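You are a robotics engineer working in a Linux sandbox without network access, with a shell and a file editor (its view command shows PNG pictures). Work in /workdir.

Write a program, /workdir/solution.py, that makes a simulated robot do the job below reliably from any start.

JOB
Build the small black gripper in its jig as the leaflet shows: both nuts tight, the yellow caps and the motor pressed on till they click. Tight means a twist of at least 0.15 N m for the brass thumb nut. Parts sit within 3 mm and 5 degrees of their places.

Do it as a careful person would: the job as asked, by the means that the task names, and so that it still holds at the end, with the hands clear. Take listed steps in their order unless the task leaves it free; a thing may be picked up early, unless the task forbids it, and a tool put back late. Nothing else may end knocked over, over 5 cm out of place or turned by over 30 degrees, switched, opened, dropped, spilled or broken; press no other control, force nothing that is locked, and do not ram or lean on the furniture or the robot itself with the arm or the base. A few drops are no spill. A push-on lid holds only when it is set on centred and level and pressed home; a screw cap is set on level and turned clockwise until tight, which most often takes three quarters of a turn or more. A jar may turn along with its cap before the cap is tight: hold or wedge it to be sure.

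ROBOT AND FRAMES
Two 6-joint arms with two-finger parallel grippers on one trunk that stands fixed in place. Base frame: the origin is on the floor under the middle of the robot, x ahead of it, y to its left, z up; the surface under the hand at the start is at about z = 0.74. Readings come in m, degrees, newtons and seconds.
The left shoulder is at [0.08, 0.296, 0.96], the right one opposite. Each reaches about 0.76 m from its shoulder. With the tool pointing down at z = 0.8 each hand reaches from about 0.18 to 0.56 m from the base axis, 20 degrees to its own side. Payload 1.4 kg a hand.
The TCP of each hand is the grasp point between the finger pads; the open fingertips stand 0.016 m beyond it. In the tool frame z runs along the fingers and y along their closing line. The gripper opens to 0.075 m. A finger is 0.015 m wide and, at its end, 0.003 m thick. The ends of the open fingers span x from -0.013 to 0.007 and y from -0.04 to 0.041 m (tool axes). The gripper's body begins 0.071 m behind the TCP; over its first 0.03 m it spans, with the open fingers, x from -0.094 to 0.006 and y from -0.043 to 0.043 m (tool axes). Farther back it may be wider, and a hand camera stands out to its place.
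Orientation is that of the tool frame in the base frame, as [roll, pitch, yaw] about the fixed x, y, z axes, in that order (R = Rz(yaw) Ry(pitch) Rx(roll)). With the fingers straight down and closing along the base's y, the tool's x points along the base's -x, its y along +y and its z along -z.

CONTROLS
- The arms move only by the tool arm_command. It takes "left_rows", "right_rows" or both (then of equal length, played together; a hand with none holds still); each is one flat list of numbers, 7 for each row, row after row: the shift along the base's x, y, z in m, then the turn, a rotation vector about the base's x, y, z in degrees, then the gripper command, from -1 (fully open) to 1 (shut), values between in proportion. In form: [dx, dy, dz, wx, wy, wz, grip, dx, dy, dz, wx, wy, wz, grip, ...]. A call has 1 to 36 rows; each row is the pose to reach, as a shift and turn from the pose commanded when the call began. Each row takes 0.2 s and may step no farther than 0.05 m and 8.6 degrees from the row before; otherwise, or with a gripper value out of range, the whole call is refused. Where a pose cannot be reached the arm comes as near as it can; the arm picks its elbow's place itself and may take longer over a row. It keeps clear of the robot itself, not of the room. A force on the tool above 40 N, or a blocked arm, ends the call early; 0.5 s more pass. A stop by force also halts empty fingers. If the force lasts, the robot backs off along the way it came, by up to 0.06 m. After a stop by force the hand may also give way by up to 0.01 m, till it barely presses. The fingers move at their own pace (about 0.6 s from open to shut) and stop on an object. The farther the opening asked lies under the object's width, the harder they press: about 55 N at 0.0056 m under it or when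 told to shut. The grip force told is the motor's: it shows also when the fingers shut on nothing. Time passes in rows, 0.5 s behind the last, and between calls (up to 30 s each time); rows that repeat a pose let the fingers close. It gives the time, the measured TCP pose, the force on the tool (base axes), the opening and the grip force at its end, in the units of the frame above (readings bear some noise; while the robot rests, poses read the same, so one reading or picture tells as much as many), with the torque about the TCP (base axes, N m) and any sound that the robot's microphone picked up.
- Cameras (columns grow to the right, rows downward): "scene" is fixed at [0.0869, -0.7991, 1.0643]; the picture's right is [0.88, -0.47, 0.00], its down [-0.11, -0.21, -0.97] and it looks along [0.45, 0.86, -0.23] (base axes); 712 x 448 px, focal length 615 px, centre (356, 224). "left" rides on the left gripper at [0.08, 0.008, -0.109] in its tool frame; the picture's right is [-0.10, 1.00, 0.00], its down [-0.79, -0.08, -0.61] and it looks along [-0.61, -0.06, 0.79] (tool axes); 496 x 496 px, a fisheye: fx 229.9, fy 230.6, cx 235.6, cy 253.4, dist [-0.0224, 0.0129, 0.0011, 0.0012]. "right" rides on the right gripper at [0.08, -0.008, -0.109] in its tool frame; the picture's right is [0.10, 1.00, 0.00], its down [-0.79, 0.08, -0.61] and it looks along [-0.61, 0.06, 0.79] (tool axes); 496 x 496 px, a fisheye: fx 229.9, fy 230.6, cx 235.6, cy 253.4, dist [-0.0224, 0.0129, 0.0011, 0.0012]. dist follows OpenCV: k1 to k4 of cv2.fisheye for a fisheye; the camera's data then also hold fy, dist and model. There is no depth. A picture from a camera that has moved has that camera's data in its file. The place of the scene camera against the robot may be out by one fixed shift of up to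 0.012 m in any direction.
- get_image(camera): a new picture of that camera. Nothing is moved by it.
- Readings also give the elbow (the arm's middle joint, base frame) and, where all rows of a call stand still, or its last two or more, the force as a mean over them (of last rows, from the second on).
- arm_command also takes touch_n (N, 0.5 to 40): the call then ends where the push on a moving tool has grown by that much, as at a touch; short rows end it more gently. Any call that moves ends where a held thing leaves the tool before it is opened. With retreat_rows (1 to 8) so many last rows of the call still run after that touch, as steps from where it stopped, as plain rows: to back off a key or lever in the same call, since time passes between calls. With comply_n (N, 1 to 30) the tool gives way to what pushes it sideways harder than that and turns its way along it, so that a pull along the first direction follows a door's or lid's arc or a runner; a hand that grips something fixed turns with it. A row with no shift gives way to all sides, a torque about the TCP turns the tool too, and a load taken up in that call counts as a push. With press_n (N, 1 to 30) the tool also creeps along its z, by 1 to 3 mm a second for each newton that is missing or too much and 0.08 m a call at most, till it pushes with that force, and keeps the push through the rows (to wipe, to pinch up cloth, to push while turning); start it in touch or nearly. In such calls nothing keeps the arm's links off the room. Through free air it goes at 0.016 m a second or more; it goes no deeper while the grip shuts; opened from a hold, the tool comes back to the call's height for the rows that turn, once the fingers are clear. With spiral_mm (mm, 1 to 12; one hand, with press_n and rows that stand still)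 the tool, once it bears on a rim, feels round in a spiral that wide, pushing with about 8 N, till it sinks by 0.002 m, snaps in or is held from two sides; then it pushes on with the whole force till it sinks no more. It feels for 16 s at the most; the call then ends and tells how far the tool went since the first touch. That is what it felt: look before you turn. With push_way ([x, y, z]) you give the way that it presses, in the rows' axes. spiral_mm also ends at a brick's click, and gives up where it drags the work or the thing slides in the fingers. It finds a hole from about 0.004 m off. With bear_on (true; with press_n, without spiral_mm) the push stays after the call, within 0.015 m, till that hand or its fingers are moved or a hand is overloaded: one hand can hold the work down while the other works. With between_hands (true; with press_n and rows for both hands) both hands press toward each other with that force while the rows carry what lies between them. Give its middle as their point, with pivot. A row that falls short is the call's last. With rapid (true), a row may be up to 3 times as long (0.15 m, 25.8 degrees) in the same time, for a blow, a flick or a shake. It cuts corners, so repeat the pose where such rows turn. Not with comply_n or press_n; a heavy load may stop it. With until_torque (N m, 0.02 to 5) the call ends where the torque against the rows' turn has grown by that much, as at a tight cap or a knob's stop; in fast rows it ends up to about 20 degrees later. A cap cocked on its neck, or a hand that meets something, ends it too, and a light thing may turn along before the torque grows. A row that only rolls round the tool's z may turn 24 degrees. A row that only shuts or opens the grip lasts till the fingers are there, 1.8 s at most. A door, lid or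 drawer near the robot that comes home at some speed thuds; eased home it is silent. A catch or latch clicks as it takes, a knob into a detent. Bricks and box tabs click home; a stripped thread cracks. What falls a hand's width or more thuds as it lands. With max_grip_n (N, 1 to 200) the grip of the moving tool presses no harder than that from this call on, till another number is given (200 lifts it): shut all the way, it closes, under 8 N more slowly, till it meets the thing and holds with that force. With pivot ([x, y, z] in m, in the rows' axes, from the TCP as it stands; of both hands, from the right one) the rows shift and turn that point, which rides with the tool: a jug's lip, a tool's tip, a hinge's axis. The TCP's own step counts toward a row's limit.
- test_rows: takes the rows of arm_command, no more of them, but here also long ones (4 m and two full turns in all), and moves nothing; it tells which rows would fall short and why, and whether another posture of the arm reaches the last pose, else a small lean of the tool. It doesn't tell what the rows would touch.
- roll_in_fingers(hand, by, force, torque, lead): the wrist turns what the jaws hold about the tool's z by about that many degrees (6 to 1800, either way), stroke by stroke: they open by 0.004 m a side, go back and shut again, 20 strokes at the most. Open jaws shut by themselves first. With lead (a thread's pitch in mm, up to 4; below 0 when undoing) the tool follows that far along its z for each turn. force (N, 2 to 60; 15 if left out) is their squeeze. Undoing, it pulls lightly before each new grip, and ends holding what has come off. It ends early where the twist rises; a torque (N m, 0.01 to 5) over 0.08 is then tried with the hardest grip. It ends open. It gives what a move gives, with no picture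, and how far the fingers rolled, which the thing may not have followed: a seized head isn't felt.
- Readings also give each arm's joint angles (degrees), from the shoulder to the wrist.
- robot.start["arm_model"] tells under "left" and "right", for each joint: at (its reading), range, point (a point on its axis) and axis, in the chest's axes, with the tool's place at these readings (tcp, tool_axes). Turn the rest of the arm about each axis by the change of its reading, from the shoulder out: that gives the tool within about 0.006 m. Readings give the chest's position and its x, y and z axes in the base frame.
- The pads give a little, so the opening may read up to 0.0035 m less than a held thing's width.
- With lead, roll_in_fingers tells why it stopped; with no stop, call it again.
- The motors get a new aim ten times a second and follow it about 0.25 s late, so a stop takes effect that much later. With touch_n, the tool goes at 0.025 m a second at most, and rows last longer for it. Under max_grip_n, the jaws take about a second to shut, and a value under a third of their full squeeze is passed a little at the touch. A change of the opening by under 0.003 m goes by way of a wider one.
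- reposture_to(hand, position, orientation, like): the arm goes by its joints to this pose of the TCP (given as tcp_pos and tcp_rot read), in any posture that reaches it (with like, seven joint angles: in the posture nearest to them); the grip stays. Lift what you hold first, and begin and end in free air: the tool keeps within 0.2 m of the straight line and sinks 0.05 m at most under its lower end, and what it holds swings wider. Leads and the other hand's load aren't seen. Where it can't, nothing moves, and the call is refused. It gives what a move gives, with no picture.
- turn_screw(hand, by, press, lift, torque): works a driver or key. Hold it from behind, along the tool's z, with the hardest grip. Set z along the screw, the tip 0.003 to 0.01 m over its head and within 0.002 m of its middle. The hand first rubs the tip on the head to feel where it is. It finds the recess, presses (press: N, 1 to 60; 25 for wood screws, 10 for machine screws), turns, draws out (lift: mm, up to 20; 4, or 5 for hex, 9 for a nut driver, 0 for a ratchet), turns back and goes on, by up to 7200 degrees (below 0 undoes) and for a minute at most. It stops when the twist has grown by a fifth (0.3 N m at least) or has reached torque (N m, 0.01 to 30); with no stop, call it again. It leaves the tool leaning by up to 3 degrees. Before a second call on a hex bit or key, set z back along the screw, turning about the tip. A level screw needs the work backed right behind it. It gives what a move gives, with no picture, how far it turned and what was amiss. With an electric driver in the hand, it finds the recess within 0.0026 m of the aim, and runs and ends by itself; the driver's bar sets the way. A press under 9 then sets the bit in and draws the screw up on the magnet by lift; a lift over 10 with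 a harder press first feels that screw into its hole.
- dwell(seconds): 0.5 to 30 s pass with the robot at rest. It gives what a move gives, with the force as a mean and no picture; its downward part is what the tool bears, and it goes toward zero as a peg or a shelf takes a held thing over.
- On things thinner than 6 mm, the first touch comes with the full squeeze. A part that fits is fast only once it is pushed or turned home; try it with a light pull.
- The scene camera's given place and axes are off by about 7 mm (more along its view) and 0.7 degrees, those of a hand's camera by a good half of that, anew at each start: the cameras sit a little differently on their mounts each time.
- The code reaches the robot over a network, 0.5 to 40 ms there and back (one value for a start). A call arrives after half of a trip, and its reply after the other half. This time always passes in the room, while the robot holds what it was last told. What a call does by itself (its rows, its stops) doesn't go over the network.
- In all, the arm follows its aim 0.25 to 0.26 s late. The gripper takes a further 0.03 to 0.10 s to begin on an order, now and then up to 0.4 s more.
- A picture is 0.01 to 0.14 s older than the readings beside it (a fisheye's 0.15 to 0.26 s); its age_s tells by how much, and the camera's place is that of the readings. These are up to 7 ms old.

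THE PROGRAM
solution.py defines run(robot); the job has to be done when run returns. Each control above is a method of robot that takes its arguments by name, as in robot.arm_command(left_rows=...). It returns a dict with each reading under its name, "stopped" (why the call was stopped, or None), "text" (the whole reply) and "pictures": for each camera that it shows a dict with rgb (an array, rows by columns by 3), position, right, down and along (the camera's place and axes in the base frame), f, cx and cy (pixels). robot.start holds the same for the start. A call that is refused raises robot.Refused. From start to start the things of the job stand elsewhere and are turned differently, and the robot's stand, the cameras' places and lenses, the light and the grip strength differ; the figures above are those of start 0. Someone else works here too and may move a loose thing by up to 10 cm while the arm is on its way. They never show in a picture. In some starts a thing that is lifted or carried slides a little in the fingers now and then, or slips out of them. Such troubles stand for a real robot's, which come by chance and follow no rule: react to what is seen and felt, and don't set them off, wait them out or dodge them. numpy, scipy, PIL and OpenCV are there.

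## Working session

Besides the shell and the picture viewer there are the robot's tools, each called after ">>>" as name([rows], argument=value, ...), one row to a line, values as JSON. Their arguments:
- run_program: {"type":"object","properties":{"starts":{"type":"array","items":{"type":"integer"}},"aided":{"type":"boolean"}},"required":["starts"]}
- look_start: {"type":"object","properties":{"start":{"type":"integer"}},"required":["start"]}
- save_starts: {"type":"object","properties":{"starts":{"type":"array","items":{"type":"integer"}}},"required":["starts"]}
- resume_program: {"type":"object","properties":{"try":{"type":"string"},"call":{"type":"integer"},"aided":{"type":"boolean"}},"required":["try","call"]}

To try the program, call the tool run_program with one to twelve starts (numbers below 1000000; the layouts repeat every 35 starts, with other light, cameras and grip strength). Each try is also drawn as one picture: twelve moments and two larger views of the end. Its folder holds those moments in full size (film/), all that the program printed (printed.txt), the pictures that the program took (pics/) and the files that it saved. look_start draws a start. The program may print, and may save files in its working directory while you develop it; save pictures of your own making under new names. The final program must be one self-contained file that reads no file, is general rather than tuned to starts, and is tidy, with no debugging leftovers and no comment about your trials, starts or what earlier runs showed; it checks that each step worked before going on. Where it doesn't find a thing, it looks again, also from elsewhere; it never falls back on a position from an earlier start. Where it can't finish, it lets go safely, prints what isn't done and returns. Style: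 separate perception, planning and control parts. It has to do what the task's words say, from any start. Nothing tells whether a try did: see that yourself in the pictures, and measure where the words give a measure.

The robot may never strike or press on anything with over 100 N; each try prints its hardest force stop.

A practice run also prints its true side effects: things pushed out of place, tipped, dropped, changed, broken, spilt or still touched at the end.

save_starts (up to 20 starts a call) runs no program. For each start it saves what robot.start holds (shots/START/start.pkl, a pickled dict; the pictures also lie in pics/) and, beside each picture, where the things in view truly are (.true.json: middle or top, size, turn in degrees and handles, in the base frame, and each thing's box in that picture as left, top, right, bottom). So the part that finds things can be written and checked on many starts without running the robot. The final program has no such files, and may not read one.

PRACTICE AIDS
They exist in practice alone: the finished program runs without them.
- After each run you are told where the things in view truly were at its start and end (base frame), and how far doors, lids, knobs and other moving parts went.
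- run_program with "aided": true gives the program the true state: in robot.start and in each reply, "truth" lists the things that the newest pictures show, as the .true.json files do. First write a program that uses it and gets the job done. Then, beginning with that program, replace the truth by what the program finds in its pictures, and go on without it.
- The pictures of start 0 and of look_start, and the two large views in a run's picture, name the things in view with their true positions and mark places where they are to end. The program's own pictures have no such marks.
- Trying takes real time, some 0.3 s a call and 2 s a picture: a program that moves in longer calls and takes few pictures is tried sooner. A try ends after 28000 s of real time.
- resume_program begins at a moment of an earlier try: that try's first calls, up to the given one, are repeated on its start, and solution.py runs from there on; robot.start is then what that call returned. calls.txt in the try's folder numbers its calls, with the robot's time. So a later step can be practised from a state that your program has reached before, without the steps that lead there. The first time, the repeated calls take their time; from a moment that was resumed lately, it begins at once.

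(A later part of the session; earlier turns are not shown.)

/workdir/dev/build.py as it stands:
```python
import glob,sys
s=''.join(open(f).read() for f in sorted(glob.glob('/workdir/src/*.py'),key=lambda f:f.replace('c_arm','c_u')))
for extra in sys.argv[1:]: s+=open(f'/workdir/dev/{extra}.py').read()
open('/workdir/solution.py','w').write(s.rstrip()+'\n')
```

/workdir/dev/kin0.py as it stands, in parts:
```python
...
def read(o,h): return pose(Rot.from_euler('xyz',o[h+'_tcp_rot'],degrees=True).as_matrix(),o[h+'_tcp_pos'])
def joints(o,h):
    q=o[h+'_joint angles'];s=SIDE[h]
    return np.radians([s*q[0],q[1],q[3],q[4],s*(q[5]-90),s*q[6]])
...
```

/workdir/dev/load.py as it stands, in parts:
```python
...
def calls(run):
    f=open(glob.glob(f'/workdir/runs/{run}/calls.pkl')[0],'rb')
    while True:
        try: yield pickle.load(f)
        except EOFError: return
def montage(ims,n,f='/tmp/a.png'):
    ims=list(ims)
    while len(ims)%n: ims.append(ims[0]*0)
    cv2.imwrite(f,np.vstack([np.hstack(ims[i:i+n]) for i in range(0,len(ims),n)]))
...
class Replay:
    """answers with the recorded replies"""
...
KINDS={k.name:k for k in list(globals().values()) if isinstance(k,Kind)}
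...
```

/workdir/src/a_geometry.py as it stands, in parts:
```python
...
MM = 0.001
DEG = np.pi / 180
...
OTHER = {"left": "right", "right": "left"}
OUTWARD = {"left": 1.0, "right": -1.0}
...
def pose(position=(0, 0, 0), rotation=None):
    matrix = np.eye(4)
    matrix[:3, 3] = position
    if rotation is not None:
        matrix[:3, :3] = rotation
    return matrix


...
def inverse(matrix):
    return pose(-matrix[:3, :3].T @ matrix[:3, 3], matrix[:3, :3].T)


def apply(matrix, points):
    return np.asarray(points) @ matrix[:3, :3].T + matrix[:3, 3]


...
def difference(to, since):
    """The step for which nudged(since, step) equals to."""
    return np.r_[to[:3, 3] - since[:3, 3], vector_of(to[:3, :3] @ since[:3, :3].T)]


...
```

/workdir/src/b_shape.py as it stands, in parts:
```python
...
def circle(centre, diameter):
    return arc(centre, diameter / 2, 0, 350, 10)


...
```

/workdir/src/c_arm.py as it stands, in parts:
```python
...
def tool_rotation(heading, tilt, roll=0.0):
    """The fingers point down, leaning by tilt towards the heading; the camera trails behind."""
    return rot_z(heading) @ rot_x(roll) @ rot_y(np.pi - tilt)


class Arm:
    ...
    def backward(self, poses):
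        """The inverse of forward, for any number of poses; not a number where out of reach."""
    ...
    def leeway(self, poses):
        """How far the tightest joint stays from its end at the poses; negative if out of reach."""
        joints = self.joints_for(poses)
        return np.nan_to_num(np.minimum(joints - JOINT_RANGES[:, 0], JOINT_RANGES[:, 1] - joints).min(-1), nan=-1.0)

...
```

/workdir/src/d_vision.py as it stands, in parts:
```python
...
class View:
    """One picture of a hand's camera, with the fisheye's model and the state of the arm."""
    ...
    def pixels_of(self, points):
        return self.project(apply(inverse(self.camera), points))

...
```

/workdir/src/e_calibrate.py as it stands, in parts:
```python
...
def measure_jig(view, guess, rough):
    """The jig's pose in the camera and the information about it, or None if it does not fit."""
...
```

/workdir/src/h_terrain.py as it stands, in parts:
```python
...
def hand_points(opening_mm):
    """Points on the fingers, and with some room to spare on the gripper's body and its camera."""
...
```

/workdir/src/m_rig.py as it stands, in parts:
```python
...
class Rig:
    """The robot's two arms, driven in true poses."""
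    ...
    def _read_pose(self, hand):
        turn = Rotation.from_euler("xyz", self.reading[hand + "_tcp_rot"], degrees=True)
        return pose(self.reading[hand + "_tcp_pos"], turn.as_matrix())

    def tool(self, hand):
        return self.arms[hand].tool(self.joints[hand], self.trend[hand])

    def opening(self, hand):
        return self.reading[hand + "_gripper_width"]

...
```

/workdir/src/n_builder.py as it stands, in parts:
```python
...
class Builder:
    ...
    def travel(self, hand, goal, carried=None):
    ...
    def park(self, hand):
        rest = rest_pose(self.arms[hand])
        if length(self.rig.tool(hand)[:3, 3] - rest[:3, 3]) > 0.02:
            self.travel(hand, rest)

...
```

```bash
cd /workdir && sed -e 's/  */ /g; s/\[ /[/g' runs/009_start0/log.txt | cut -c1-200 | head -150
```

```text
 45 SAVED survey t=67
 45 == body left 54.00 10.00 False 2.01
 48 hover [0.3 -0.8 0.3 0.0 0.0 0.2] 0.56
 49 down [-1.8 -1.4 -4.0 0.4 0.4 0.2] [-0.5 0.7 1.0]
 50 down [1.6 0.2 1.7 -0.3 -0.4 -0.2] [-1.2 1.0 0.3]
 51 down [0.4 1.0 -5.5 0.0 -0.0 -0.1] [0.5 -0.1 3.1]
 52 shut 53.30 [0.0 1.6 -2.3 0.2 0.1 -0.1]
 54 lifted 53.30
 57 in [-1.0 -0.4 -1.6 0.0 -0.0 -0.2] [-1.8 0.3 2.9]
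 59 == body left 29.00 10.00 True 1.00
 61 hover [2.6 2.1 -1.5 0.0 0.0 1.4] 0.52
 62 down [-1.2 1.3 -1.7 0.2 0.1 0.8] [0.0 -1.0 1.5]
 63 down [0.8 -0.2 0.1 0.3 0.2 -0.2] [0.7 -0.1 -0.9]
 64 down [1.0 -0.5 -4.2 -0.2 -0.1 -0.5] [-1.6 1.5 6.3]
 65 shut 29.30 [-1.4 0.6 -4.6 0.1 0.2 -0.5]
 67 lifted 29.30
 72 watch [-1.0 1.2 1.4 -0.2 0.9 1.2] 0.50
 73 near [1.1 -0.4 2.1 0.1 -0.3 -0.1]
 74 near [1.7 -0.2 0.2 -0.3 -0.3 0.0]
 76 watch [-0.4 0.1 -0.8 0.3 0.8 -0.0] 0.47
 77 in [-0.0 0.5 -3.6 0.1 -0.0 0.2] [0.3 0.3 0.7]
 79 watch [-0.1 -0.1 0.6 -0.2 0.1 -0.1] 0.51
 83 seated [0.6 -0.3 -0.8 -1.4 -0.0 -0.2] 0.53
 84 SAVED body t=126
 84 == brass gear link left 5.80 17.00 True 2.89
 87 hover [1.6 1.0 0.1 0.0 0.0 -0.3] 0.56
 88 down [-2.4 0.6 -4.4 0.0 0.7 -0.1] [-0.2 -0.7 0.5]
 89 down [0.9 -0.0 1.2 0.0 0.1 0.2] [1.0 -0.6 0.0]
 90 down [2.0 0.0 0.5 -0.1 -0.4 0.2] [-0.5 -0.2 0.8]
 91 shut 4.90 [0.9 -0.5 0.2 -0.2 -0.4 0.2]
 93 lifted 4.90
 98 watch [-1.0 0.8 -0.0 -0.9 -1.6 -0.3] 0.56
 99 near [-0.2 0.5 0.6 0.2 -0.2 0.4]
100 near [0.4 0.4 2.3 0.2 -0.1 0.3]
102 watch [-0.4 -0.2 0.1 -0.4 -0.6 0.1] 0.60
103 in [0.5 1.1 -3.3 0.2 -0.2 0.2] [-2.0 1.3 0.2]
105 watch [0.2 0.2 0.9 -0.2 0.8 -0.4] 0.60
109 seated [1.0 -0.2 0.6 1.0 -1.4 -0.9] 0.60
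110 SAVED brass gear link t=167
110 == steel gear link right 5.80 17.00 True 2.89
113 hover [0.3 -0.6 -0.0 0.0 0.0 -0.3] 0.66
114 down [-0.8 0.3 -4.9 0.1 0.2 -0.3] [-0.4 0.5 -0.6]
115 down [0.3 0.1 0.4 0.0 0.2 0.1] [-0.9 0.8 0.4]
116 down [1.0 -0.1 1.4 0.0 -0.1 0.1] [-0.8 0.2 0.3]
117 shut 12.10 [0.5 -0.5 1.2 -0.2 -0.2 -0.1]
119 lifted 12.10
124 watch [0.5 -2.3 -0.6 -3.0 0.7 2.8] 0.29
125 near [2.4 -1.1 7.6 0.9 -0.5 -0.3]
126 near [1.8 0.4 2.9 0.3 -0.5 -0.0]
128 watch [1.9 0.9 -0.3 1.4 1.8 -1.5] 0.29
129 in [-1.5 0.1 -9.8 -1.4 -0.3 0.7] [2.0 -0.1 2.5]
130 dither [-2.0 0.1 -9.9 -1.1 0.8 0.1] [-1.9 -0.3 1.3]
132 watch [0.6 -0.1 0.3 0.5 5.5 3.5] 0.27
136 seated [-1.4 -1.2 1.0 -5.0 -0.1 -0.5] 0.25
137 SAVED steel gear link t=212
137 == left idler link left 5.80 24.00 True 3.09
140 hover [0.8 1.4 0.7 0.0 0.0 0.2] 0.61
141 down [-1.2 -0.7 -3.9 0.2 0.5 -0.1] [1.9 -0.7 0.2]
142 down [0.4 -0.2 0.4 -0.0 0.0 0.0] [-1.1 0.9 0.6]
143 down [0.0 0.6 0.3 -0.1 -0.1 0.1] [-0.6 1.0 1.8]
144 shut 4.90 [0.1 0.9 0.2 -0.1 -0.1 0.1]
146 lifted 4.90
149 [t=240] heard: thud
151 watch [-1.4 -3.8 -2.3 -4.2 2.4 -3.7] 0.37
152 near [3.6 -0.1 8.2 0.0 -1.0 0.8]
153 near [1.7 -0.2 3.1 -0.1 -0.4 0.3]
155 watch [-1.4 -0.5 -0.6 -0.6 1.4 -3.6] 0.40
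156 in [-0.9 2.1 -9.9 0.7 -0.1 0.6] [1.4 0.1 2.9]
157 dither [-4.3 1.6 -5.4 0.5 0.9 -0.2] [0.4 -0.3 0.3]
159 watch [1.3 0.9 0.3 0.8 0.9 0.7] 0.36
163 seated [-2.1 -1.3 -3.3 3.3 1.0 -5.9] 0.36
164 SAVED left idler link t=262
164 == right idler link right 5.80 17.00 True 2.89
167 hover [-1.1 -0.1 0.7 0.0 0.0 0.5] 0.76
168 down [-0.1 -0.2 -0.7 -0.1 0.1 -0.0] [-4.0 -0.2 1.3]
169 down [-0.6 -0.1 -2.5 -0.1 0.3 -0.1] [-0.9 -0.9 1.0]
170 down [-0.6 -0.4 -1.7 -0.0 0.1 -0.0] [-2.7 0.3 1.9]
171 shut 4.70 [-0.1 -0.3 -1.9 -0.1 -0.0 -0.1]
173 lifted 4.70
178 watch [-0.4 0.6 3.5 1.8 -2.8 -0.6] 0.69
179 near [0.3 0.2 0.8 -0.1 0.3 0.2]
180 near [-0.2 -0.4 -1.5 -0.0 0.3 -0.1]
182 watch [-0.3 -0.1 -0.1 -0.4 0.5 -0.3] 0.64
183 in [-0.1 -0.3 -4.1 0.3 0.1 0.1] [3.4 2.1 4.2]
185 watch [-0.8 -0.2 0.2 0.9 0.9 1.4] 0.57
189 seated [0.0 -0.3 0.4 1.2 1.4 1.1] 0.63
190 SAVED right idler link t=298
190 == sensor right 24.00 10.00 True 1.60
193 hover [-0.4 1.9 -1.0 0.0 0.0 0.8] 0.69
194 down [-1.1 0.6 -4.8 -0.1 0.3 0.6] [0.0 -0.3 0.8]
195 down [0.9 -0.7 0.2 0.1 0.0 -0.2] [-0.9 -0.3 0.3]
196 down [0.2 -1.3 -3.1 -0.0 0.1 -0.3] [-0.8 -2.1 3.6]
197 shut 23.00 [0.4 -1.3 -0.8 -0.2 -0.1 -0.3]
199 lifted 23.00
204 watch [0.1 0.1 -0.2 0.5 -2.9 -0.3] 0.44
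205 near [-0.1 1.3 2.7 0.4 0.7 0.4]
206 near [-0.9 1.1 0.7 0.2 -0.1 0.1]
208 watch [0.7 -0.3 -0.6 0.5 -2.0 0.3] 0.50
209 in [-1.0 0.0 -0.8 -0.4 0.7 -0.2] [-0.7 -0.4 1.1]
211 watch [-0.8 -0.1 1.5 0.3 0.4 -0.1] 0.68
215 seated [0.1 -0.2 0.2 1.8 -1.4 -0.8] 0.63
216 SAVED sensor t=335
216 == pinion left 8.00 10.00 True 1.01
219 hover [-1.2 5.1 -0.0 0.0 0.0 -4.2] 0.03
220 down [-0.7 0.7 -2.0 -0.1 0.1 -0.1] [-0.6 -0.4 0.8]
221 down [-0.7 0.7 -1.6 -0.0 0.3 -0.1] [-0.4 -0.2 0.5]
222 down [0.3 -0.2 0.3 -0.0 0.3 -0.1] [-0.2 -0.2 0.7]
223 shut 0.00 [0.7 0.1 0.4 0.2 0.1 0.4]
225 lifted 0.00
230 watch [2.6 1.4 0.5 -3.0 -1.2 2.7] 0.20
231 near [1.2 0.1 0.9 0.4 -0.0 -0.1]
232 near [0.9 0.7 -0.2 0.2 -0.1 0.1]
234 watch [1.1 -0.8 -0.8 0.4 0.6 0.1] 0.10
235 in [-1.1 -0.0 0.3 -0.2 -0.3 -0.1] [-1.9 1.1 2.1]
237 watch [0.5 2.2 0.1 -0.5 0.3 0.2] 0.04
241 seated [0.4 0.9 -0.6 -0.1 -0.8 0.6] 0.12
242 SAVED pinion t=374
242 == left finger right 14.80 10.00 False 2.09
245 hover [-0.5 -0.2 -0.0 0.0 0.0 -0.2] 0.63
246 down [-2.3 -1.1 -3.7 -0.4 0.1 -0.4] [-1.1 -1.3 0.6]
247 down [0.7 0.1 -0.3 -0.4 0.0 -0.0] [0.4 -0.4 0.8]
248 down [1.8 1.2 -3.4 0.4 -0.1 0.4] [-2.2 -3.3 4.9]
249 shut 14.20 [0.5 -0.9 -1.3 -0.1 0.2 0.4]
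251 lifted 14.20
254 in [0.1 0.2 -2.1 0.1 -0.1 -0.2] [-0.5 -0.9 1.7]
256 == left finger left 14.80 17.00 True 1.09
259 hover [-0.5 -1.7 -0.4 0.0 0.0 -0.8] 0.47
260 down [-2.3 -0.1 -4.0 -0.1 0.3 -0.7] [0.4 -0.7 0.8]
261 down [0.2 0.8 0.6 0.3 0.1 0.2] [0.0 -0.1 1.2]
262 down [0.6 -0.2 -2.7 0.0 -0.1 0.4] [-1.0 1.1 4.9]
263 shut 14.20 [-1.3 1.2 -0.3 0.1 0.2 0.3]
265 lifted 14.20
270 watch [-1.0 0.6 1.1 0.4 0.1 -0.9] 0.65
271 near [0.2 -0.8 0.1 0.0 -0.1 -0.3]
272 near [-0.1 -0.9 -0.1 0.0 -0.0 -0.3]
274 watch [-0.4 -0.2 -0.1 0.5 0.0 0.2] 0.59
275 in [0.6 -0.3 -4.1 -0.3 -0.3 -0.2] [0.6 -0.6 4.4]
277 watch [-0.9 0.5 1.1 3.9 0.6 1.0] 0.46
281 seated [-0.3 -0.9 1.7 -0.8 1.4 0.4] 0.52
282 SAVED left finger t=446
282 == right finger right 14.80 17.00 True 1.09
285 hover [0.1 0.6 0.1 0.0 0.0 -0.0] 0.67
286 down [-0.6 0.3 -4.2 -0.2 0.3 -0.1] [0.1 0.2 0.1]
287 down [2.3 1.0 2.7 0.0 -0.5 0.0] [2.4 0.9 -1.4]
288 down [2.4 0.4 -4.8 0.3 -0.5 -0.0] [-3.5 -1.8 5.8]
289 shut 14.20 [-2.7 -1.0 -2.4 -0.0 0.5 -0.0]
291 lifted 14.20
296 watch [2.0 0.9 3.4 -0.9 -0.3 -0.2] 0.60
297 near [-0.0 -1.0 0.3 0.3 0.1 -0.1]
298 near [1.1 -0.3 1.2 0.3 0.1 0.0]
```

View /workdir/runs/009_start0/film.png

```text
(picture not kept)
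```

```bash
cd /workdir && cat > dev/fits.py <<'E'
import cv2,sys,numpy as np
ims=[];run=None
for a in sys.argv[1:]:
    if '_' in a: run=a
    else: ims.append(cv2.imread(f'/workdir/runs/{run}/fit{int(a):04d}.jpg'))
w=max(i.shape[1] for i in ims)
cv2.imwrite('/tmp/a.png',np.vstack([np.pad(i,((0,0),(0,w-i.shape[1]),(0,0))) for i in ims]))
E
cat > dev/lg <<'E'
#!/bin/bash
sed -e 's/  */ /g; s/\[ /[/g' /workdir/runs/$1/log.txt | awk -v a=${2:-0} -v b=${3:-99999} '!($1+0>0) || ($1>=a && $1<=b)' | cut -c1-${W:-220}
E
chmod +x dev/lg; python dev/fits.py 009_start0 76 102 124 151 182 208; dev/lg 009_start36 | grep -E "==|shut|lifted| in |dither|\[t=" ; dev/lg 009_start50 | grep -E "==|shut|lifted| in |dither|\[t="
```

```text
 45 == body left 29.00 10.00 True 1.00
 52 shut 29.50 [1.9 0.3 0.1 -0.0 -0.4 0.1]
 54 lifted 29.50
 64 in [-0.1 0.2 -3.5 -0.6 0.1 0.1] [0.4 -1.0 1.6]
 71 == brass gear link left 34.50 17.00 True 2.29
 78 shut 33.80 [0.1 0.3 -0.1 0.1 0.2 -0.1]
 80 lifted 33.80
 90 in [-1.1 0.1 -3.5 -0.5 0.3 -0.3] [0.6 -1.3 2.3]
 97 == steel gear link right 5.80 17.00 True 2.89
104 shut 4.70 [-0.8 -1.1 -0.3 -0.1 0.2 -0.0]
106 lifted 4.70
116 in [-0.2 0.0 -3.8 -0.1 -0.0 -0.1] [-0.3 -0.2 2.1]
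123 == left idler link left 5.80 24.00 True 3.09
130 shut 4.70 [-0.5 0.6 -1.1 0.1 -0.0 -0.4]
132 lifted 4.70
142 in [1.1 0.5 -3.9 0.1 0.3 -0.1] [-2.4 1.2 1.7]
149 == right idler link right 5.80 17.00 True 3.58
156 shut 4.70 [-0.6 0.6 -1.8 0.1 -0.0 0.1]
158 lifted 4.70
169 in [-1.2 -2.3 -14.3 -1.1 0.6 0.2] [0.9 -0.2 3.4]
170 dither [-2.0 -2.3 -14.4 -1.3 0.9 0.0] [-3.3 -1.7 2.3]
177 == sensor left 24.00 17.00 True 1.70
184 shut 0.00 [0.0 -0.1 -0.3 -0.0 -0.1 0.2]
186 lifted 0.00
196 in [-1.2 -0.3 -10.5 -0.1 0.2 -0.3] [-3.5 4.0 6.1]
197 dither [-1.4 -0.2 -11.0 -0.1 0.3 -0.2] [1.8 -1.1 3.6]
204 == pinion left 8.00 0.00 True 1.57
211 shut 7.70 [-0.1 0.6 0.3 0.2 0.1 0.1]
213 lifted 7.70
216 [t=347] right hand out of reach, approached as far as the arm can: row 10 (row 10: the arm would meet the other arm; short by 0.032 m and 5.0 degrees)
 File "solution.py", line 1650, in run
 File "solution.py", line 1587, in experiment
 if step.label not in b.built: b.do_step(step); SAVE(b, step.label)
 File "solution.py", line 1579, in do_step
 File "solution.py", line 1546, in put
 File "solution.py", line 1494, in travel
 File "solution.py", line 1437, in follow
 45 == body left 29.00 17.00 True 1.09
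 52 shut 29.40 [-1.0 -0.1 -3.7 0.0 0.1 0.1]
 54 lifted 29.40
 64 in [-0.7 0.7 -3.3 -0.2 0.1 0.1] [0.6 -0.7 0.5]
 71 == brass gear link left 5.80 40.00 True 4.14
 78 shut 4.80 [-0.5 -1.1 -1.0 -0.1 -0.1 0.1]
 80 lifted 4.80
 90 in [-1.4 7.0 -14.7 2.5 -0.2 0.7] [1.0 -0.6 1.7]
 91 dither [-1.9 6.6 -14.4 2.6 0.2 0.3] [-2.0 0.7 1.6]
 98 == steel gear link right 5.80 24.00 True 3.17
105 shut 4.80 [-1.1 0.6 -1.0 0.2 0.2 0.5]
107 lifted 4.80
117 in [-3.9 -2.2 -15.9 -0.5 1.5 -0.2] [0.6 -1.1 4.8]
118 dither [-4.9 -2.3 -14.8 -0.8 1.5 -0.2] [-2.7 -2.0 3.0]
125 == left idler link left 5.80 30.00 True 3.34
132 shut 4.60 [-0.1 0.2 0.4 -0.3 0.1 -0.1]
134 lifted 4.60
144 in [-5.4 3.8 -14.6 1.6 1.1 0.2] [1.5 -1.4 4.6]
145 dither [-5.6 4.5 -14.5 1.5 1.0 0.1] [3.1 -1.0 4.4]
152 == right idler link left 13.00 10.00 False 4.35
159 shut 12.40 [1.2 -0.7 -1.2 -0.1 -0.0 -0.1]
161 lifted 12.40
164 in [-0.1 0.5 -1.2 0.1 -0.1 0.2] [-0.1 2.2 1.7]
166 == right idler link right 5.80 30.00 True 3.34
173 shut 4.60 [0.1 -0.2 0.2 -0.0 0.1 0.2]
175 lifted 4.60
185 in [-3.4 -2.6 -21.2 -0.8 1.1 0.3] [-4.0 -1.2 6.3]
186 dither [-6.7 -4.7 -13.4 -1.2 1.7 0.2] [-0.3 -0.7 4.9]
193 == sensor left 24.00 24.00 True 1.89
200 shut 23.10 [-0.8 -0.2 -2.0 -0.0 0.1 -0.0]
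202 lifted 23.10
212 in [-0.9 2.2 -5.9 0.2 0.5 -0.1] [0.7 -1.4 3.1]
213 dither [-1.2 2.8 -6.4 0.4 0.6 0.0] [3.1 -1.3 2.0]
 File "solution.py", line 1650, in run
 File "solution.py", line 1587, in experiment
 if step.label not in b.built: b.do_step(step); SAVE(b, step.label)
 File "solution.py", line 1579, in do_step
 File "solution.py", line 1563, in put
 File "solution.py", line 1442, in ease
 File "solution.py", line 1422, in paced
```

View /tmp/a.png

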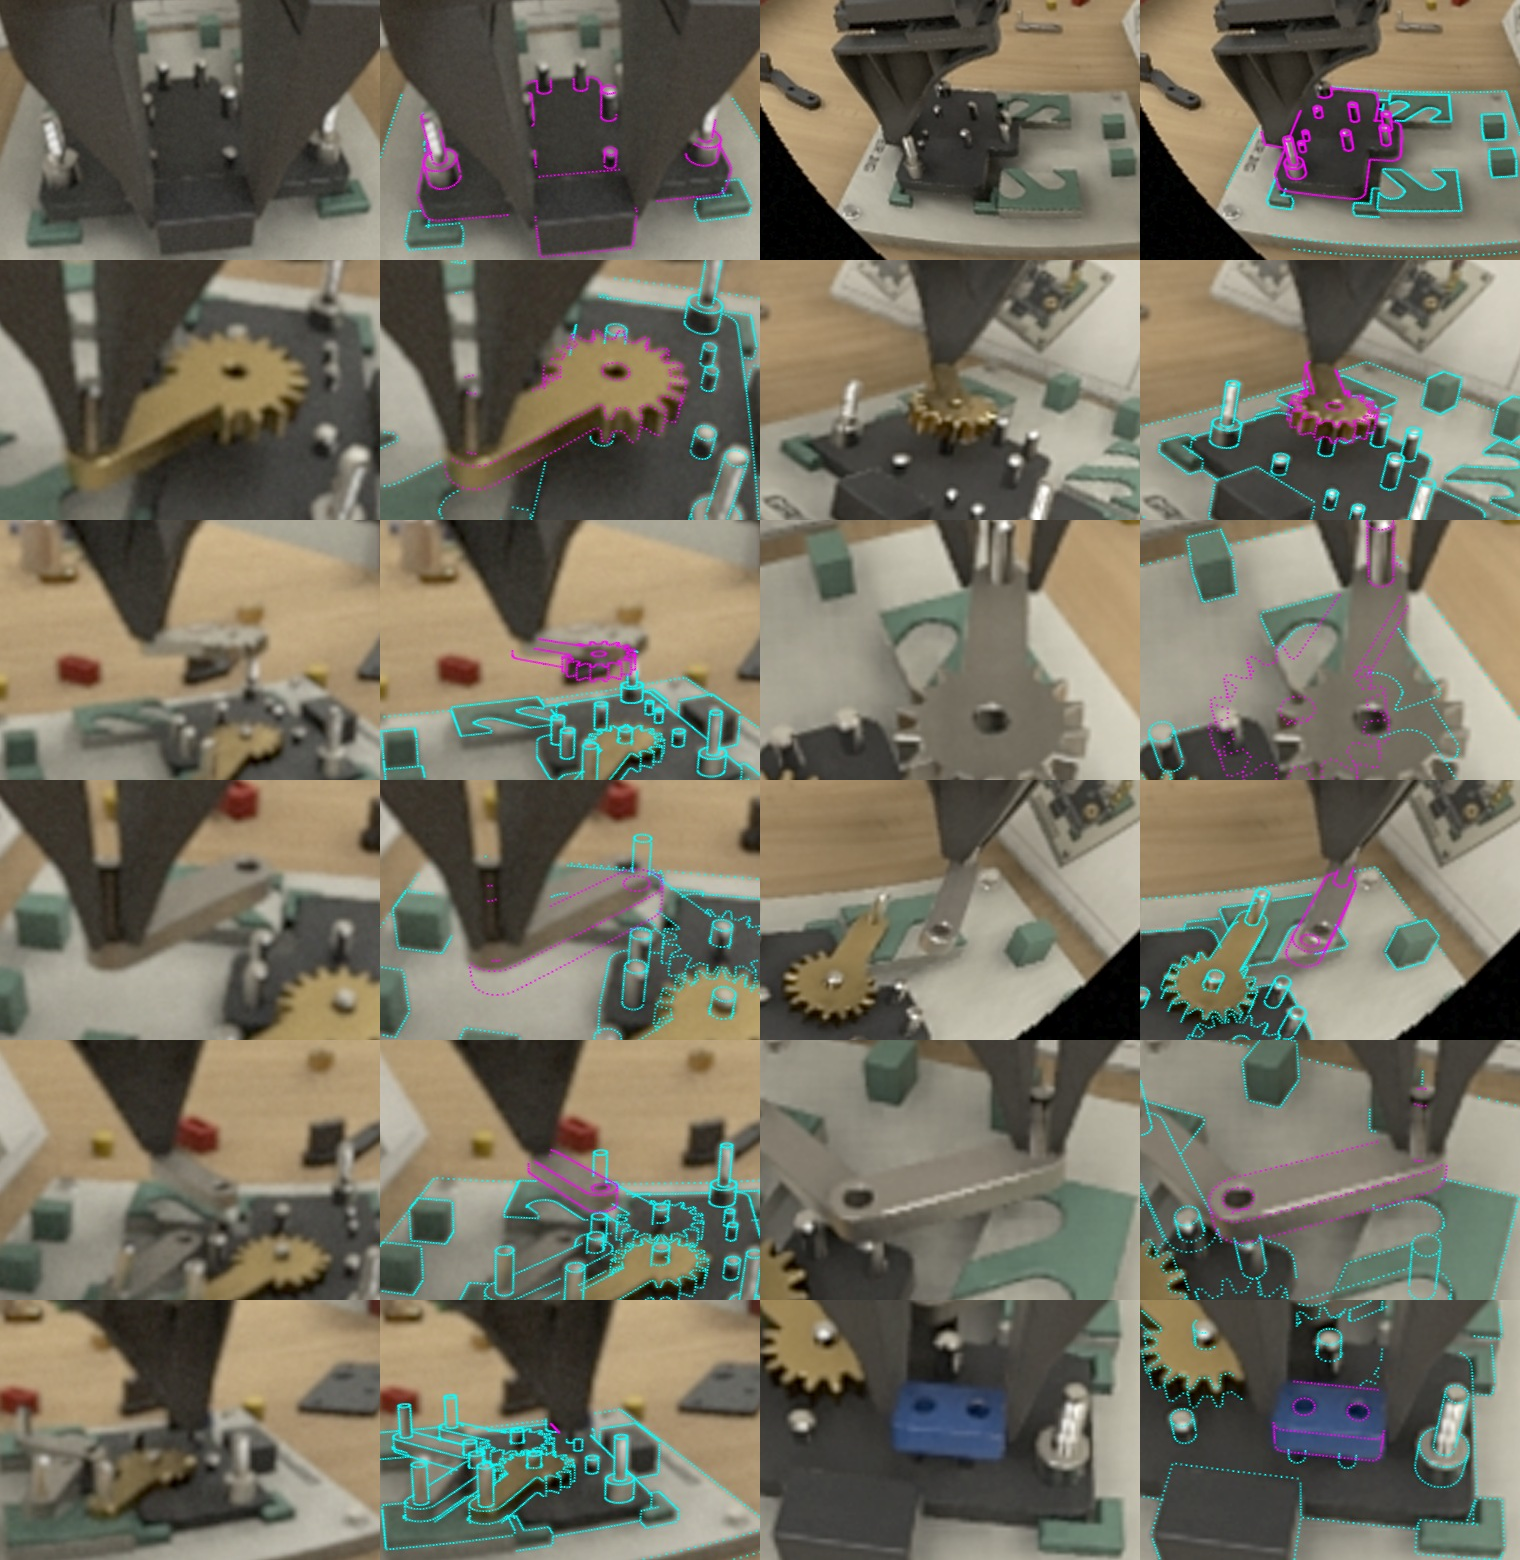

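```bash
cd /workdir && ls runs/009_start50/fit* | tr '\n' ' ' | sed 's/runs.009_start50.//g'; python dev/fits.py 009_start50 85 112 139 180 207 211; dev/lg 009_start50 71 124;  dev/lg 009_start50 193 216
```

```text
fit0059.jpg fit0063.jpg fit0066.jpg fit0070.jpg fit0085.jpg fit0089.jpg fit0093.jpg fit0097.jpg fit0112.jpg fit0116.jpg fit0120.jpg fit0124.jpg fit0139.jpg fit0143.jpg fit0147.jpg fit0151.jpg fit0180.jpg fit0184.jpg fit0188.jpg fit0192.jpg fit0207.jpg fit0211.jpg fit0215.jpg  71 SAVED body t=103
 71 == brass gear link left 5.80 40.00 True 4.14
 74 hover [-0.2 0.9 -0.6 0.0 0.0 0.0] 0.57
 75 down [-1.6 2.1 -4.6 0.1 0.4 -0.1] [8.6 0.8 -1.7]
 76 down [0.8 -1.3 1.4 -0.2 -0.2 0.1] [-2.4 -0.6 -0.2]
 77 down [0.8 -1.2 1.0 -0.2 -0.2 0.1] [-4.5 -0.8 0.4]
 78 shut 4.80 [-0.5 -1.1 -1.0 -0.1 -0.1 0.1]
 80 lifted 4.80
 85 watch [-2.0 0.5 2.2 0.8 -1.2 -2.9] 0.44
 86 near [-0.3 1.5 0.8 -0.1 0.2 0.7]
 87 near [0.8 2.1 1.7 0.1 0.0 0.2]
 89 watch [-2.6 -1.7 1.2 -1.2 0.6 -5.3] 0.58
 90 in [-1.4 7.0 -14.7 2.5 -0.2 0.7] [1.0 -0.6 1.7]
 91 dither [-1.9 6.6 -14.4 2.6 0.2 0.3] [-2.0 0.7 1.6]
 93 watch [-2.6 0.5 0.1 -0.9 0.4 -3.8] 0.55
 97 seated [-1.9 -0.7 0.1 -4.5 6.1 -0.2] 0.20
 98 SAVED brass gear link t=150
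 98 == steel gear link right 5.80 24.00 True 3.17
101 hover [-1.8 -1.0 0.9 0.0 0.0 -0.7] 0.65
102 down [-1.0 -0.9 -1.2 0.0 0.3 -0.7] [2.3 0.9 -0.2]
103 down [-0.1 -0.5 0.2 -0.1 0.0 0.5] [-0.1 -0.1 1.9]
104 down [-0.0 -0.2 -1.0 0.1 0.1 0.3] [-0.9 0.3 0.2]
105 shut 4.80 [-1.1 0.6 -1.0 0.2 0.2 0.5]
107 lifted 4.80
112 watch [-1.3 0.1 2.4 0.2 -1.0 0.6] 0.60
113 near [0.7 -0.2 1.2 0.1 -0.1 -0.5]
114 near [-0.0 -0.7 -3.0 -0.0 0.1 -0.2]
116 watch [-0.2 -0.0 0.1 0.0 -0.1 0.2] 0.57
117 in [-3.9 -2.2 -15.9 -0.5 1.5 -0.2] [0.6 -1.1 4.8]
118 dither [-4.9 -2.3 -14.8 -0.8 1.5 -0.2] [-2.7 -2.0 3.0]
120 watch [-0.2 -3.1 1.2 0.4 0.6 2.8] 0.55
124 seated [-0.0 -0.0 -0.6 2.0 2.0 -2.7] 0.27
 File "solution.py", line 1650, in run
 experiment(b, *extra)
 ~~~~~~~~~~^^^^^^^^^^^
 File "solution.py", line 1587, in experiment
 if step.label not in b.built: b.do_step(step); SAVE(b, step.label)
 ~~~~~~~~~^^^^^^
 File "solution.py", line 1579, in do_step
 self.put(step, part, transfer)
 ~~~~~~~~^^^^^^^^^^^^^^^^^^^^^^
 File "solution.py", line 1563, in put
 rig.ease(hand, tool_at(HOVER), 0.2, 0.0)
 ~~~~~~~~^^^^^^^^^^^^^^^^^^^^^^^^^^^^^^^^
 File "solution.py", line 1442, in ease
 route = self.paced(hand, [arm.joints_for(goal) + self.lag[hand] + self.trend[hand] * arm.errors[17:]], speed)
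 File "solution.py", line 1422, in paced
 path = np.vstack([np.linspace(start, end, int(abs(end - start).max() / (3 * DEG)) + 2)[:-1]
 ~~~^^^^^^^^^^^^^^^^^^^^^^^^^^^^^^^^^^^^
ValueError: cannot convert float NaN to integer

193 SAVED right idler link t=326
193 == sensor left 24.00 24.00 True 1.89
196 hover [1.2 -1.9 -0.5 0.0 0.0 -0.6] 0.70
197 down [-0.1 -0.2 -3.8 0.2 0.0 -0.1] [-0.1 0.1 0.6]
198 down [-1.3 -0.4 -0.9 -0.0 0.3 -0.2] [0.5 -0.2 0.6]
199 down [-0.2 -0.2 -4.8 -0.0 0.2 -0.2] [-0.8 0.8 4.1]
200 shut 23.10 [-0.8 -0.2 -2.0 -0.0 0.1 -0.0]
202 lifted 23.10
207 watch [-1.1 -0.9 0.9 -0.0 -2.4 -1.3] 0.34
208 near [1.5 1.6 2.1 -0.4 0.5 0.4]
209 near [1.6 2.5 0.8 -0.3 0.2 0.4]
211 watch [2.7 0.0 -1.8 -0.2 -2.8 0.5] 0.33
212 in [-0.9 2.2 -5.9 0.2 0.5 -0.1] [0.7 -1.4 3.1]
213 dither [-1.2 2.8 -6.4 0.4 0.6 0.0] [3.1 -1.3 2.0]
215 watch [3.1 0.6 -1.3 -0.0 -2.2 0.2] 0.33
216 Traceback (most recent call last):
 File "solution.py", line 1650, in run
 experiment(b, *extra)
 ~~~~~~~~~~^^^^^^^^^^^
 File "solution.py", line 1587, in experiment
 if step.label not in b.built: b.do_step(step); SAVE(b, step.label)
 ~~~~~~~~~^^^^^^
 File "solution.py", line 1579, in do_step
 self.put(step, part, transfer)
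 ~~~~~~~~^^^^^^^^^^^^^^^^^^^^^^
 File "solution.py", line 1563, in put
 rig.ease(hand, tool_at(HOVER), 0.2, 0.0)
 ~~~~~~~~^^^^^^^^^^^^^^^^^^^^^^^^^^^^^^^^
 File "solution.py", line 1442, in ease
 route = self.paced(hand, [arm.joints_for(goal) + self.lag[hand] + self.trend[hand] * arm.errors[17:]], speed)
 File "solution.py", line 1422, in paced
 path = np.vstack([np.linspace(start, end, int(abs(end - start).max() / (3 * DEG)) + 2)[:-1]
 ~~~^^^^^^^^^^^^^^^^^^^^^^^^^^^^^^^^^^^^
ValueError: cannot convert float NaN to integer
```

View /tmp/a.png

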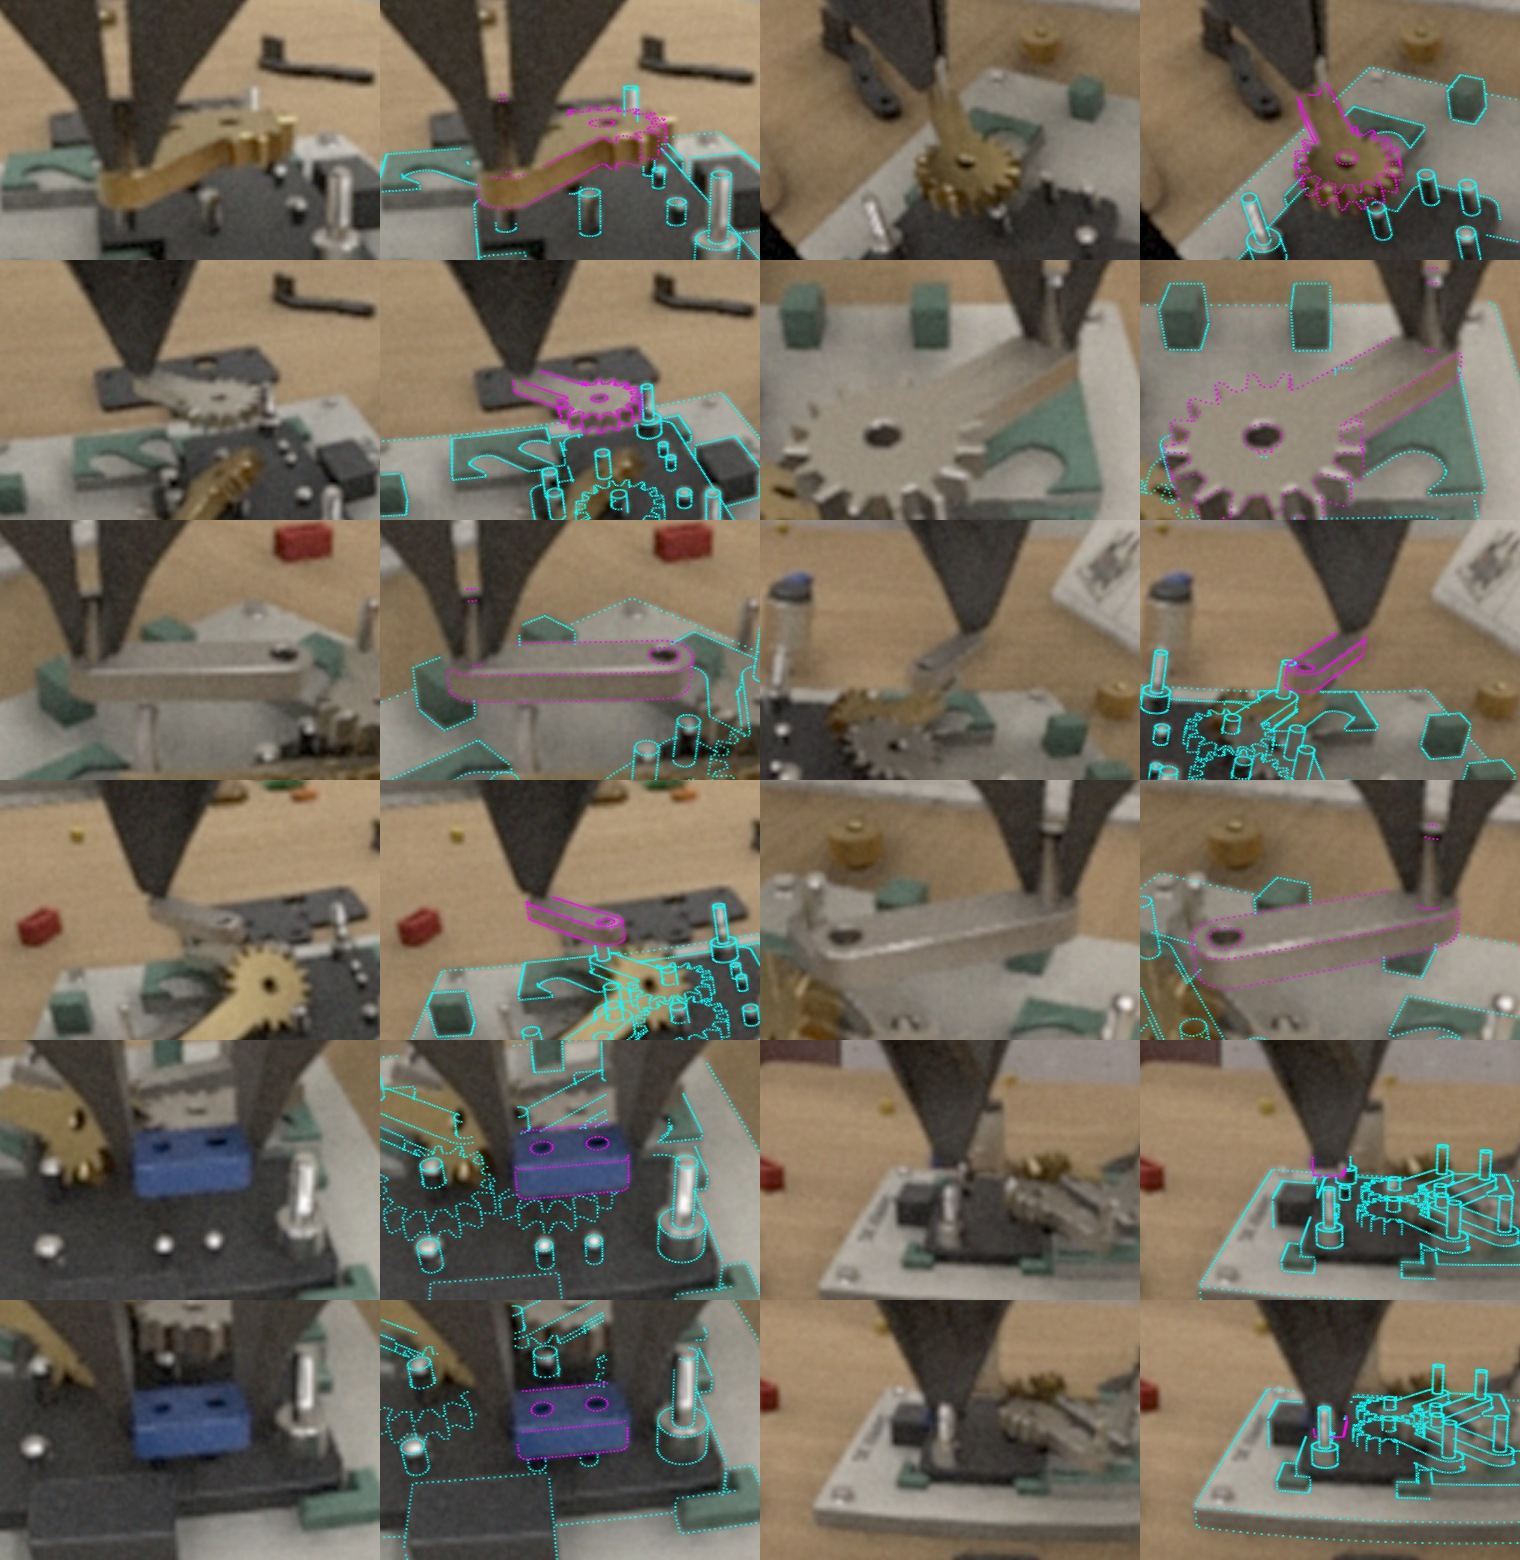

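```bash
cd /workdir && cat >> dev/load.py <<'E'
class _Un(pickle.Unpickler):
    def persistent_load(s,p): return None if p[0]=='robot' else globals()[p[1]] if p[0]=='class' else KINDS[p[1]]
def state(run,n=99999):
    fs=[f for f in sorted(glob.glob(f'/workdir/runs/{run}/state*.pkl')) if int(f[-8:-4])<=n] or sorted(glob.glob(f'/workdir/runs/{run}/state*.pkl'))[:1]
    return _Un(open(fs[-1],'rb')).load()[1]
def first_call(run):
    l=open(f'/workdir/runs/{run}/log.txt').readline().split()
    return int(l[0]) if l[1]=='resumed' else 0
def history(run,arms=None):
    """yields n, name, args, reply, rig (state after the call), view"""
    it=calls(run);r=Replay(run);rig=Rig(r);rig.arms=arms or state(run).arms;next(it)
    for n,(name,k,o) in enumerate(it,1+first_call(run)):
        v=None
        if name=='get_image': h=k['camera'];v=View(o['pictures'][h],rig.arms[h],rig.joints[h],rig.trend[h],rig.opening(h))
        elif 'left_tcp_pos' in o:
            rig.reading=o
            for h,arm in rig.arms.items():
                j=arm.backward(rig._read_pose(h));rig.trend[h]=np.clip(rig.trend[h]+(j-rig.joints[h])/(0.25*DEG),-1,1);rig.joints[h]=j
        yield n,name,k,o,rig,v
def crop(v,centre,sc=4,size=(380,300),pts=(),gamma=.6):
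    c=v.pixels_of(np.asarray(centre));M=np.array([[-sc,0,size[0]/2+sc*c[0]],[0,-sc,size[1]/2+sc*c[1]]])
    im=cv2.warpAffine(v.rgb[...,::-1],M,size,flags=cv2.INTER_CUBIC);im=(255*(im/255.)**gamma).astype('u1')
    for P,col in zip(pts,((255,0,255),(255,255,0),(0,255,0),(0,0,255))):
        for q in v.pixels_of(P)@M[:,:2].T+M[:,2]: cv2.circle(im,tuple(np.round(q*8).astype(int)),4,col,-1,cv2.LINE_AA,3)
    return im
E
cat > /tmp/t.py <<'E'
exec(open('/workdir/dev/load.py').read())
ims=[]
for run,ns in (('009_start0',(76,79,274,277,299,302)),('009_start36',(63,66,89,92)),('009_start50',(63,66))):
    b=state(run,50)
    for n,name,k,o,rig,v in history(run):
        if n in ns:
            w=OTHER[v.arm.hand];T=rig.tool(w)
            m=measure_jig(v,inverse(v.camera)@b.jig.place,False)
            if m: v.camera=b.jig.place@inverse(m[1])
            P=hand_points(round(rig.opening(w)/MM))
            ims.append(crop(v,apply(T,(-0.01,0,-0.005)),5,pts=[apply(T,P[P[:,2]>-0.049]),T[None,:3,3]]))
montage(ims,4)
E
python /tmp/t.py; dev/lg 009_start36 149 177 | grep -v File | tail -16
```

```text
176 seated [-0.7 -2.0 -2.3 -0.7 -2.3 2.4] 0.33
177 SAVED right idler link t=275
177 == sensor left 24.00 17.00 True 1.70
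 experiment(b, *extra)
 ~~~~~~~~~~^^^^^^^^^^^
 if step.label not in b.built: b.do_step(step); SAVE(b, step.label)
 ~~~~~~~~~^^^^^^
 self.put(step, part, transfer)
 ~~~~~~~~^^^^^^^^^^^^^^^^^^^^^^
 self.travel(other, observer_pose(self.arms[other], self.terrain(part), apply(raised(transfer.goal, depth), part.kind.shape.middle), tool_at(depth)))
 ~~~~~~~~~~~^^^^^^^^^^^^^^^^^^^^^^^^^^^^^^^^^^^^^^^^^^^^^^^^^^^^^^^^^^^^^^^^^^^^^^^^^^^^^^^^^^^^^^^^^^^^^^^^^^^^^^^^^^^^^^^^^^^^^^^^^^^^^^^^^^^^^^^^^
 rig.follow({hand: route}, 0.7 if carried else 1.0)
 ~~~~~~~~~~^^^^^^^^^^^^^^^^^^^^^^^^^^^^^^^^^^^^^^^^
 raise Setback("a move was cut short")
<run_path>.Setback: a move was cut short
```

View /tmp/a.png

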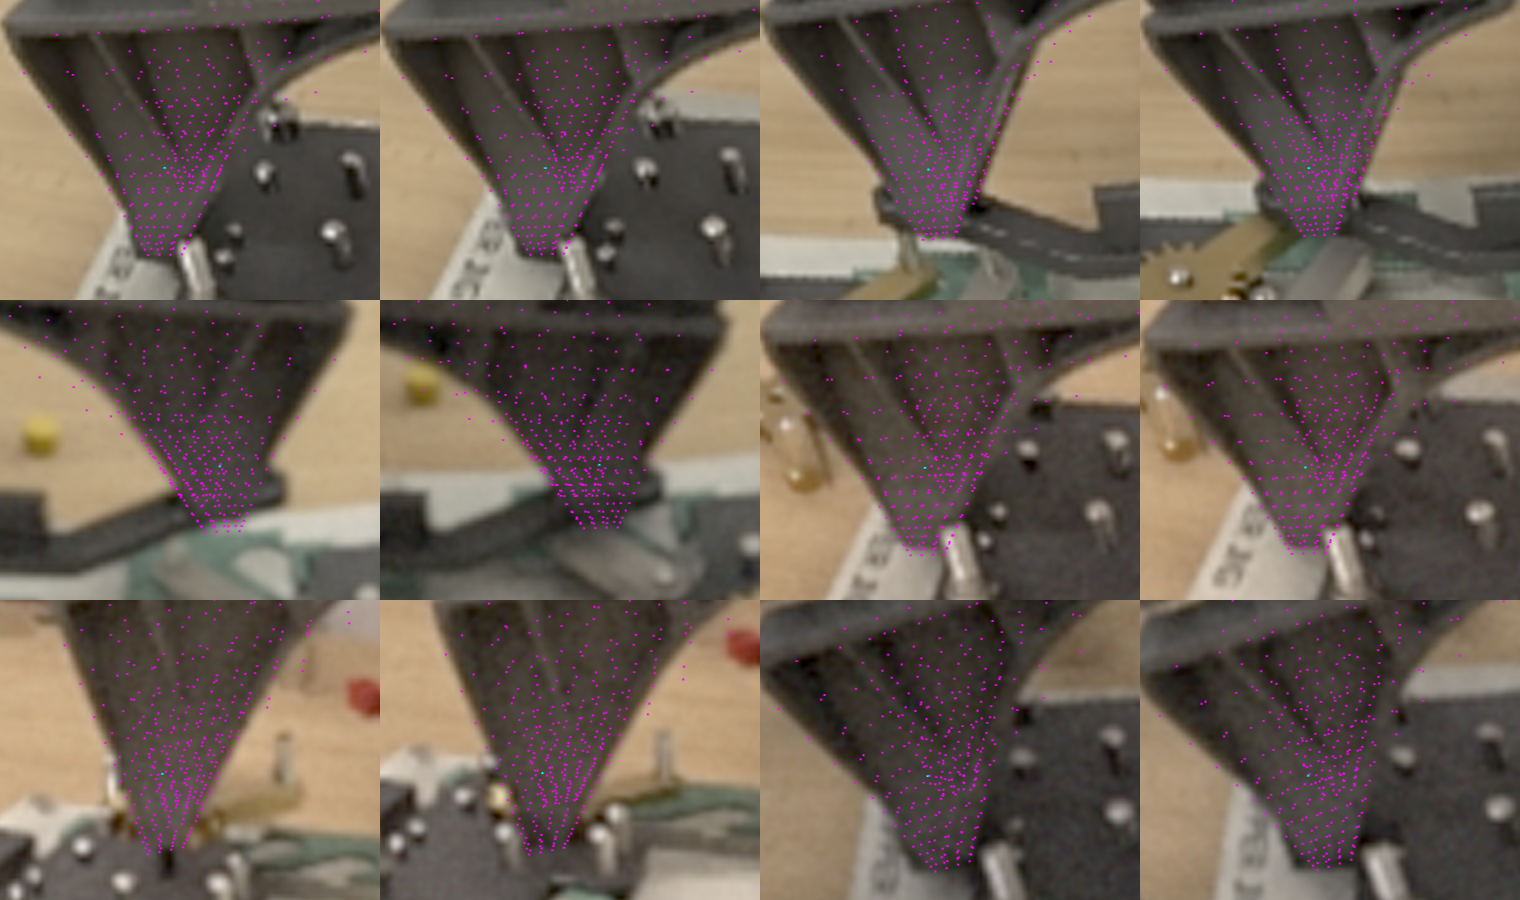

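```bash
cd /workdir && cat > dev/x2.py <<'E'
def experiment(b):
    rig=b.rig;rng=np.random.default_rng(1);D=[]
    for w,x,y,hd,tl in (('left',.45,0.02,-30,10),('left',.45,0.0,20,25),('left',.42,0,-80,20),('right',.45,0,0,40),('right',.42,-.02,50,0),('right',.45,0,80,30)):
        o=OTHER[w];b.park(o);W=pose((x,y,0.84),tool_rotation(hd*DEG,tl*DEG));b.travel(w,W);arm=b.arms[o];k=0
        while k<35:
            az=rng.uniform(-170,170)*DEG;R=tool_rotation(az+rng.uniform(-50,50)*DEG,rng.uniform(0,50)*DEG);z=0.84+rng.uniform(0,.12)
            T=np.array([pose((x-d*np.cos(az),y-d*np.sin(az),z),R) for d in np.linspace(.29,0.01,36)])
            if arm.leeway(T).min()<6*DEG or (T[0,1,3]-y)*OUTWARD[o]<0.05: continue
            k+=1;rows=np.c_[np.array([difference(t,rig.aim[o]) for t in T])/(1,1,1,DEG,DEG,DEG),-np.ones(36)]
            r=rig.robot._r.test_rows(**{o+'_rows':rows.ravel().tolist()});D.append((w,rig._read_pose(w),T,r))
    _pk.dump(D,open('probe.pkl','wb'));print(D[0][3]);print(D[1][3])
E
python dev/build.py x2 harness; tail -n +44 runs/009_start0/calls.txt | head -4 | cut -c1-150
```

```text
44 55.9 s get_image
45 66.8 s dwell
46 70.3 s arm_command
47 73.4 s arm_command
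```

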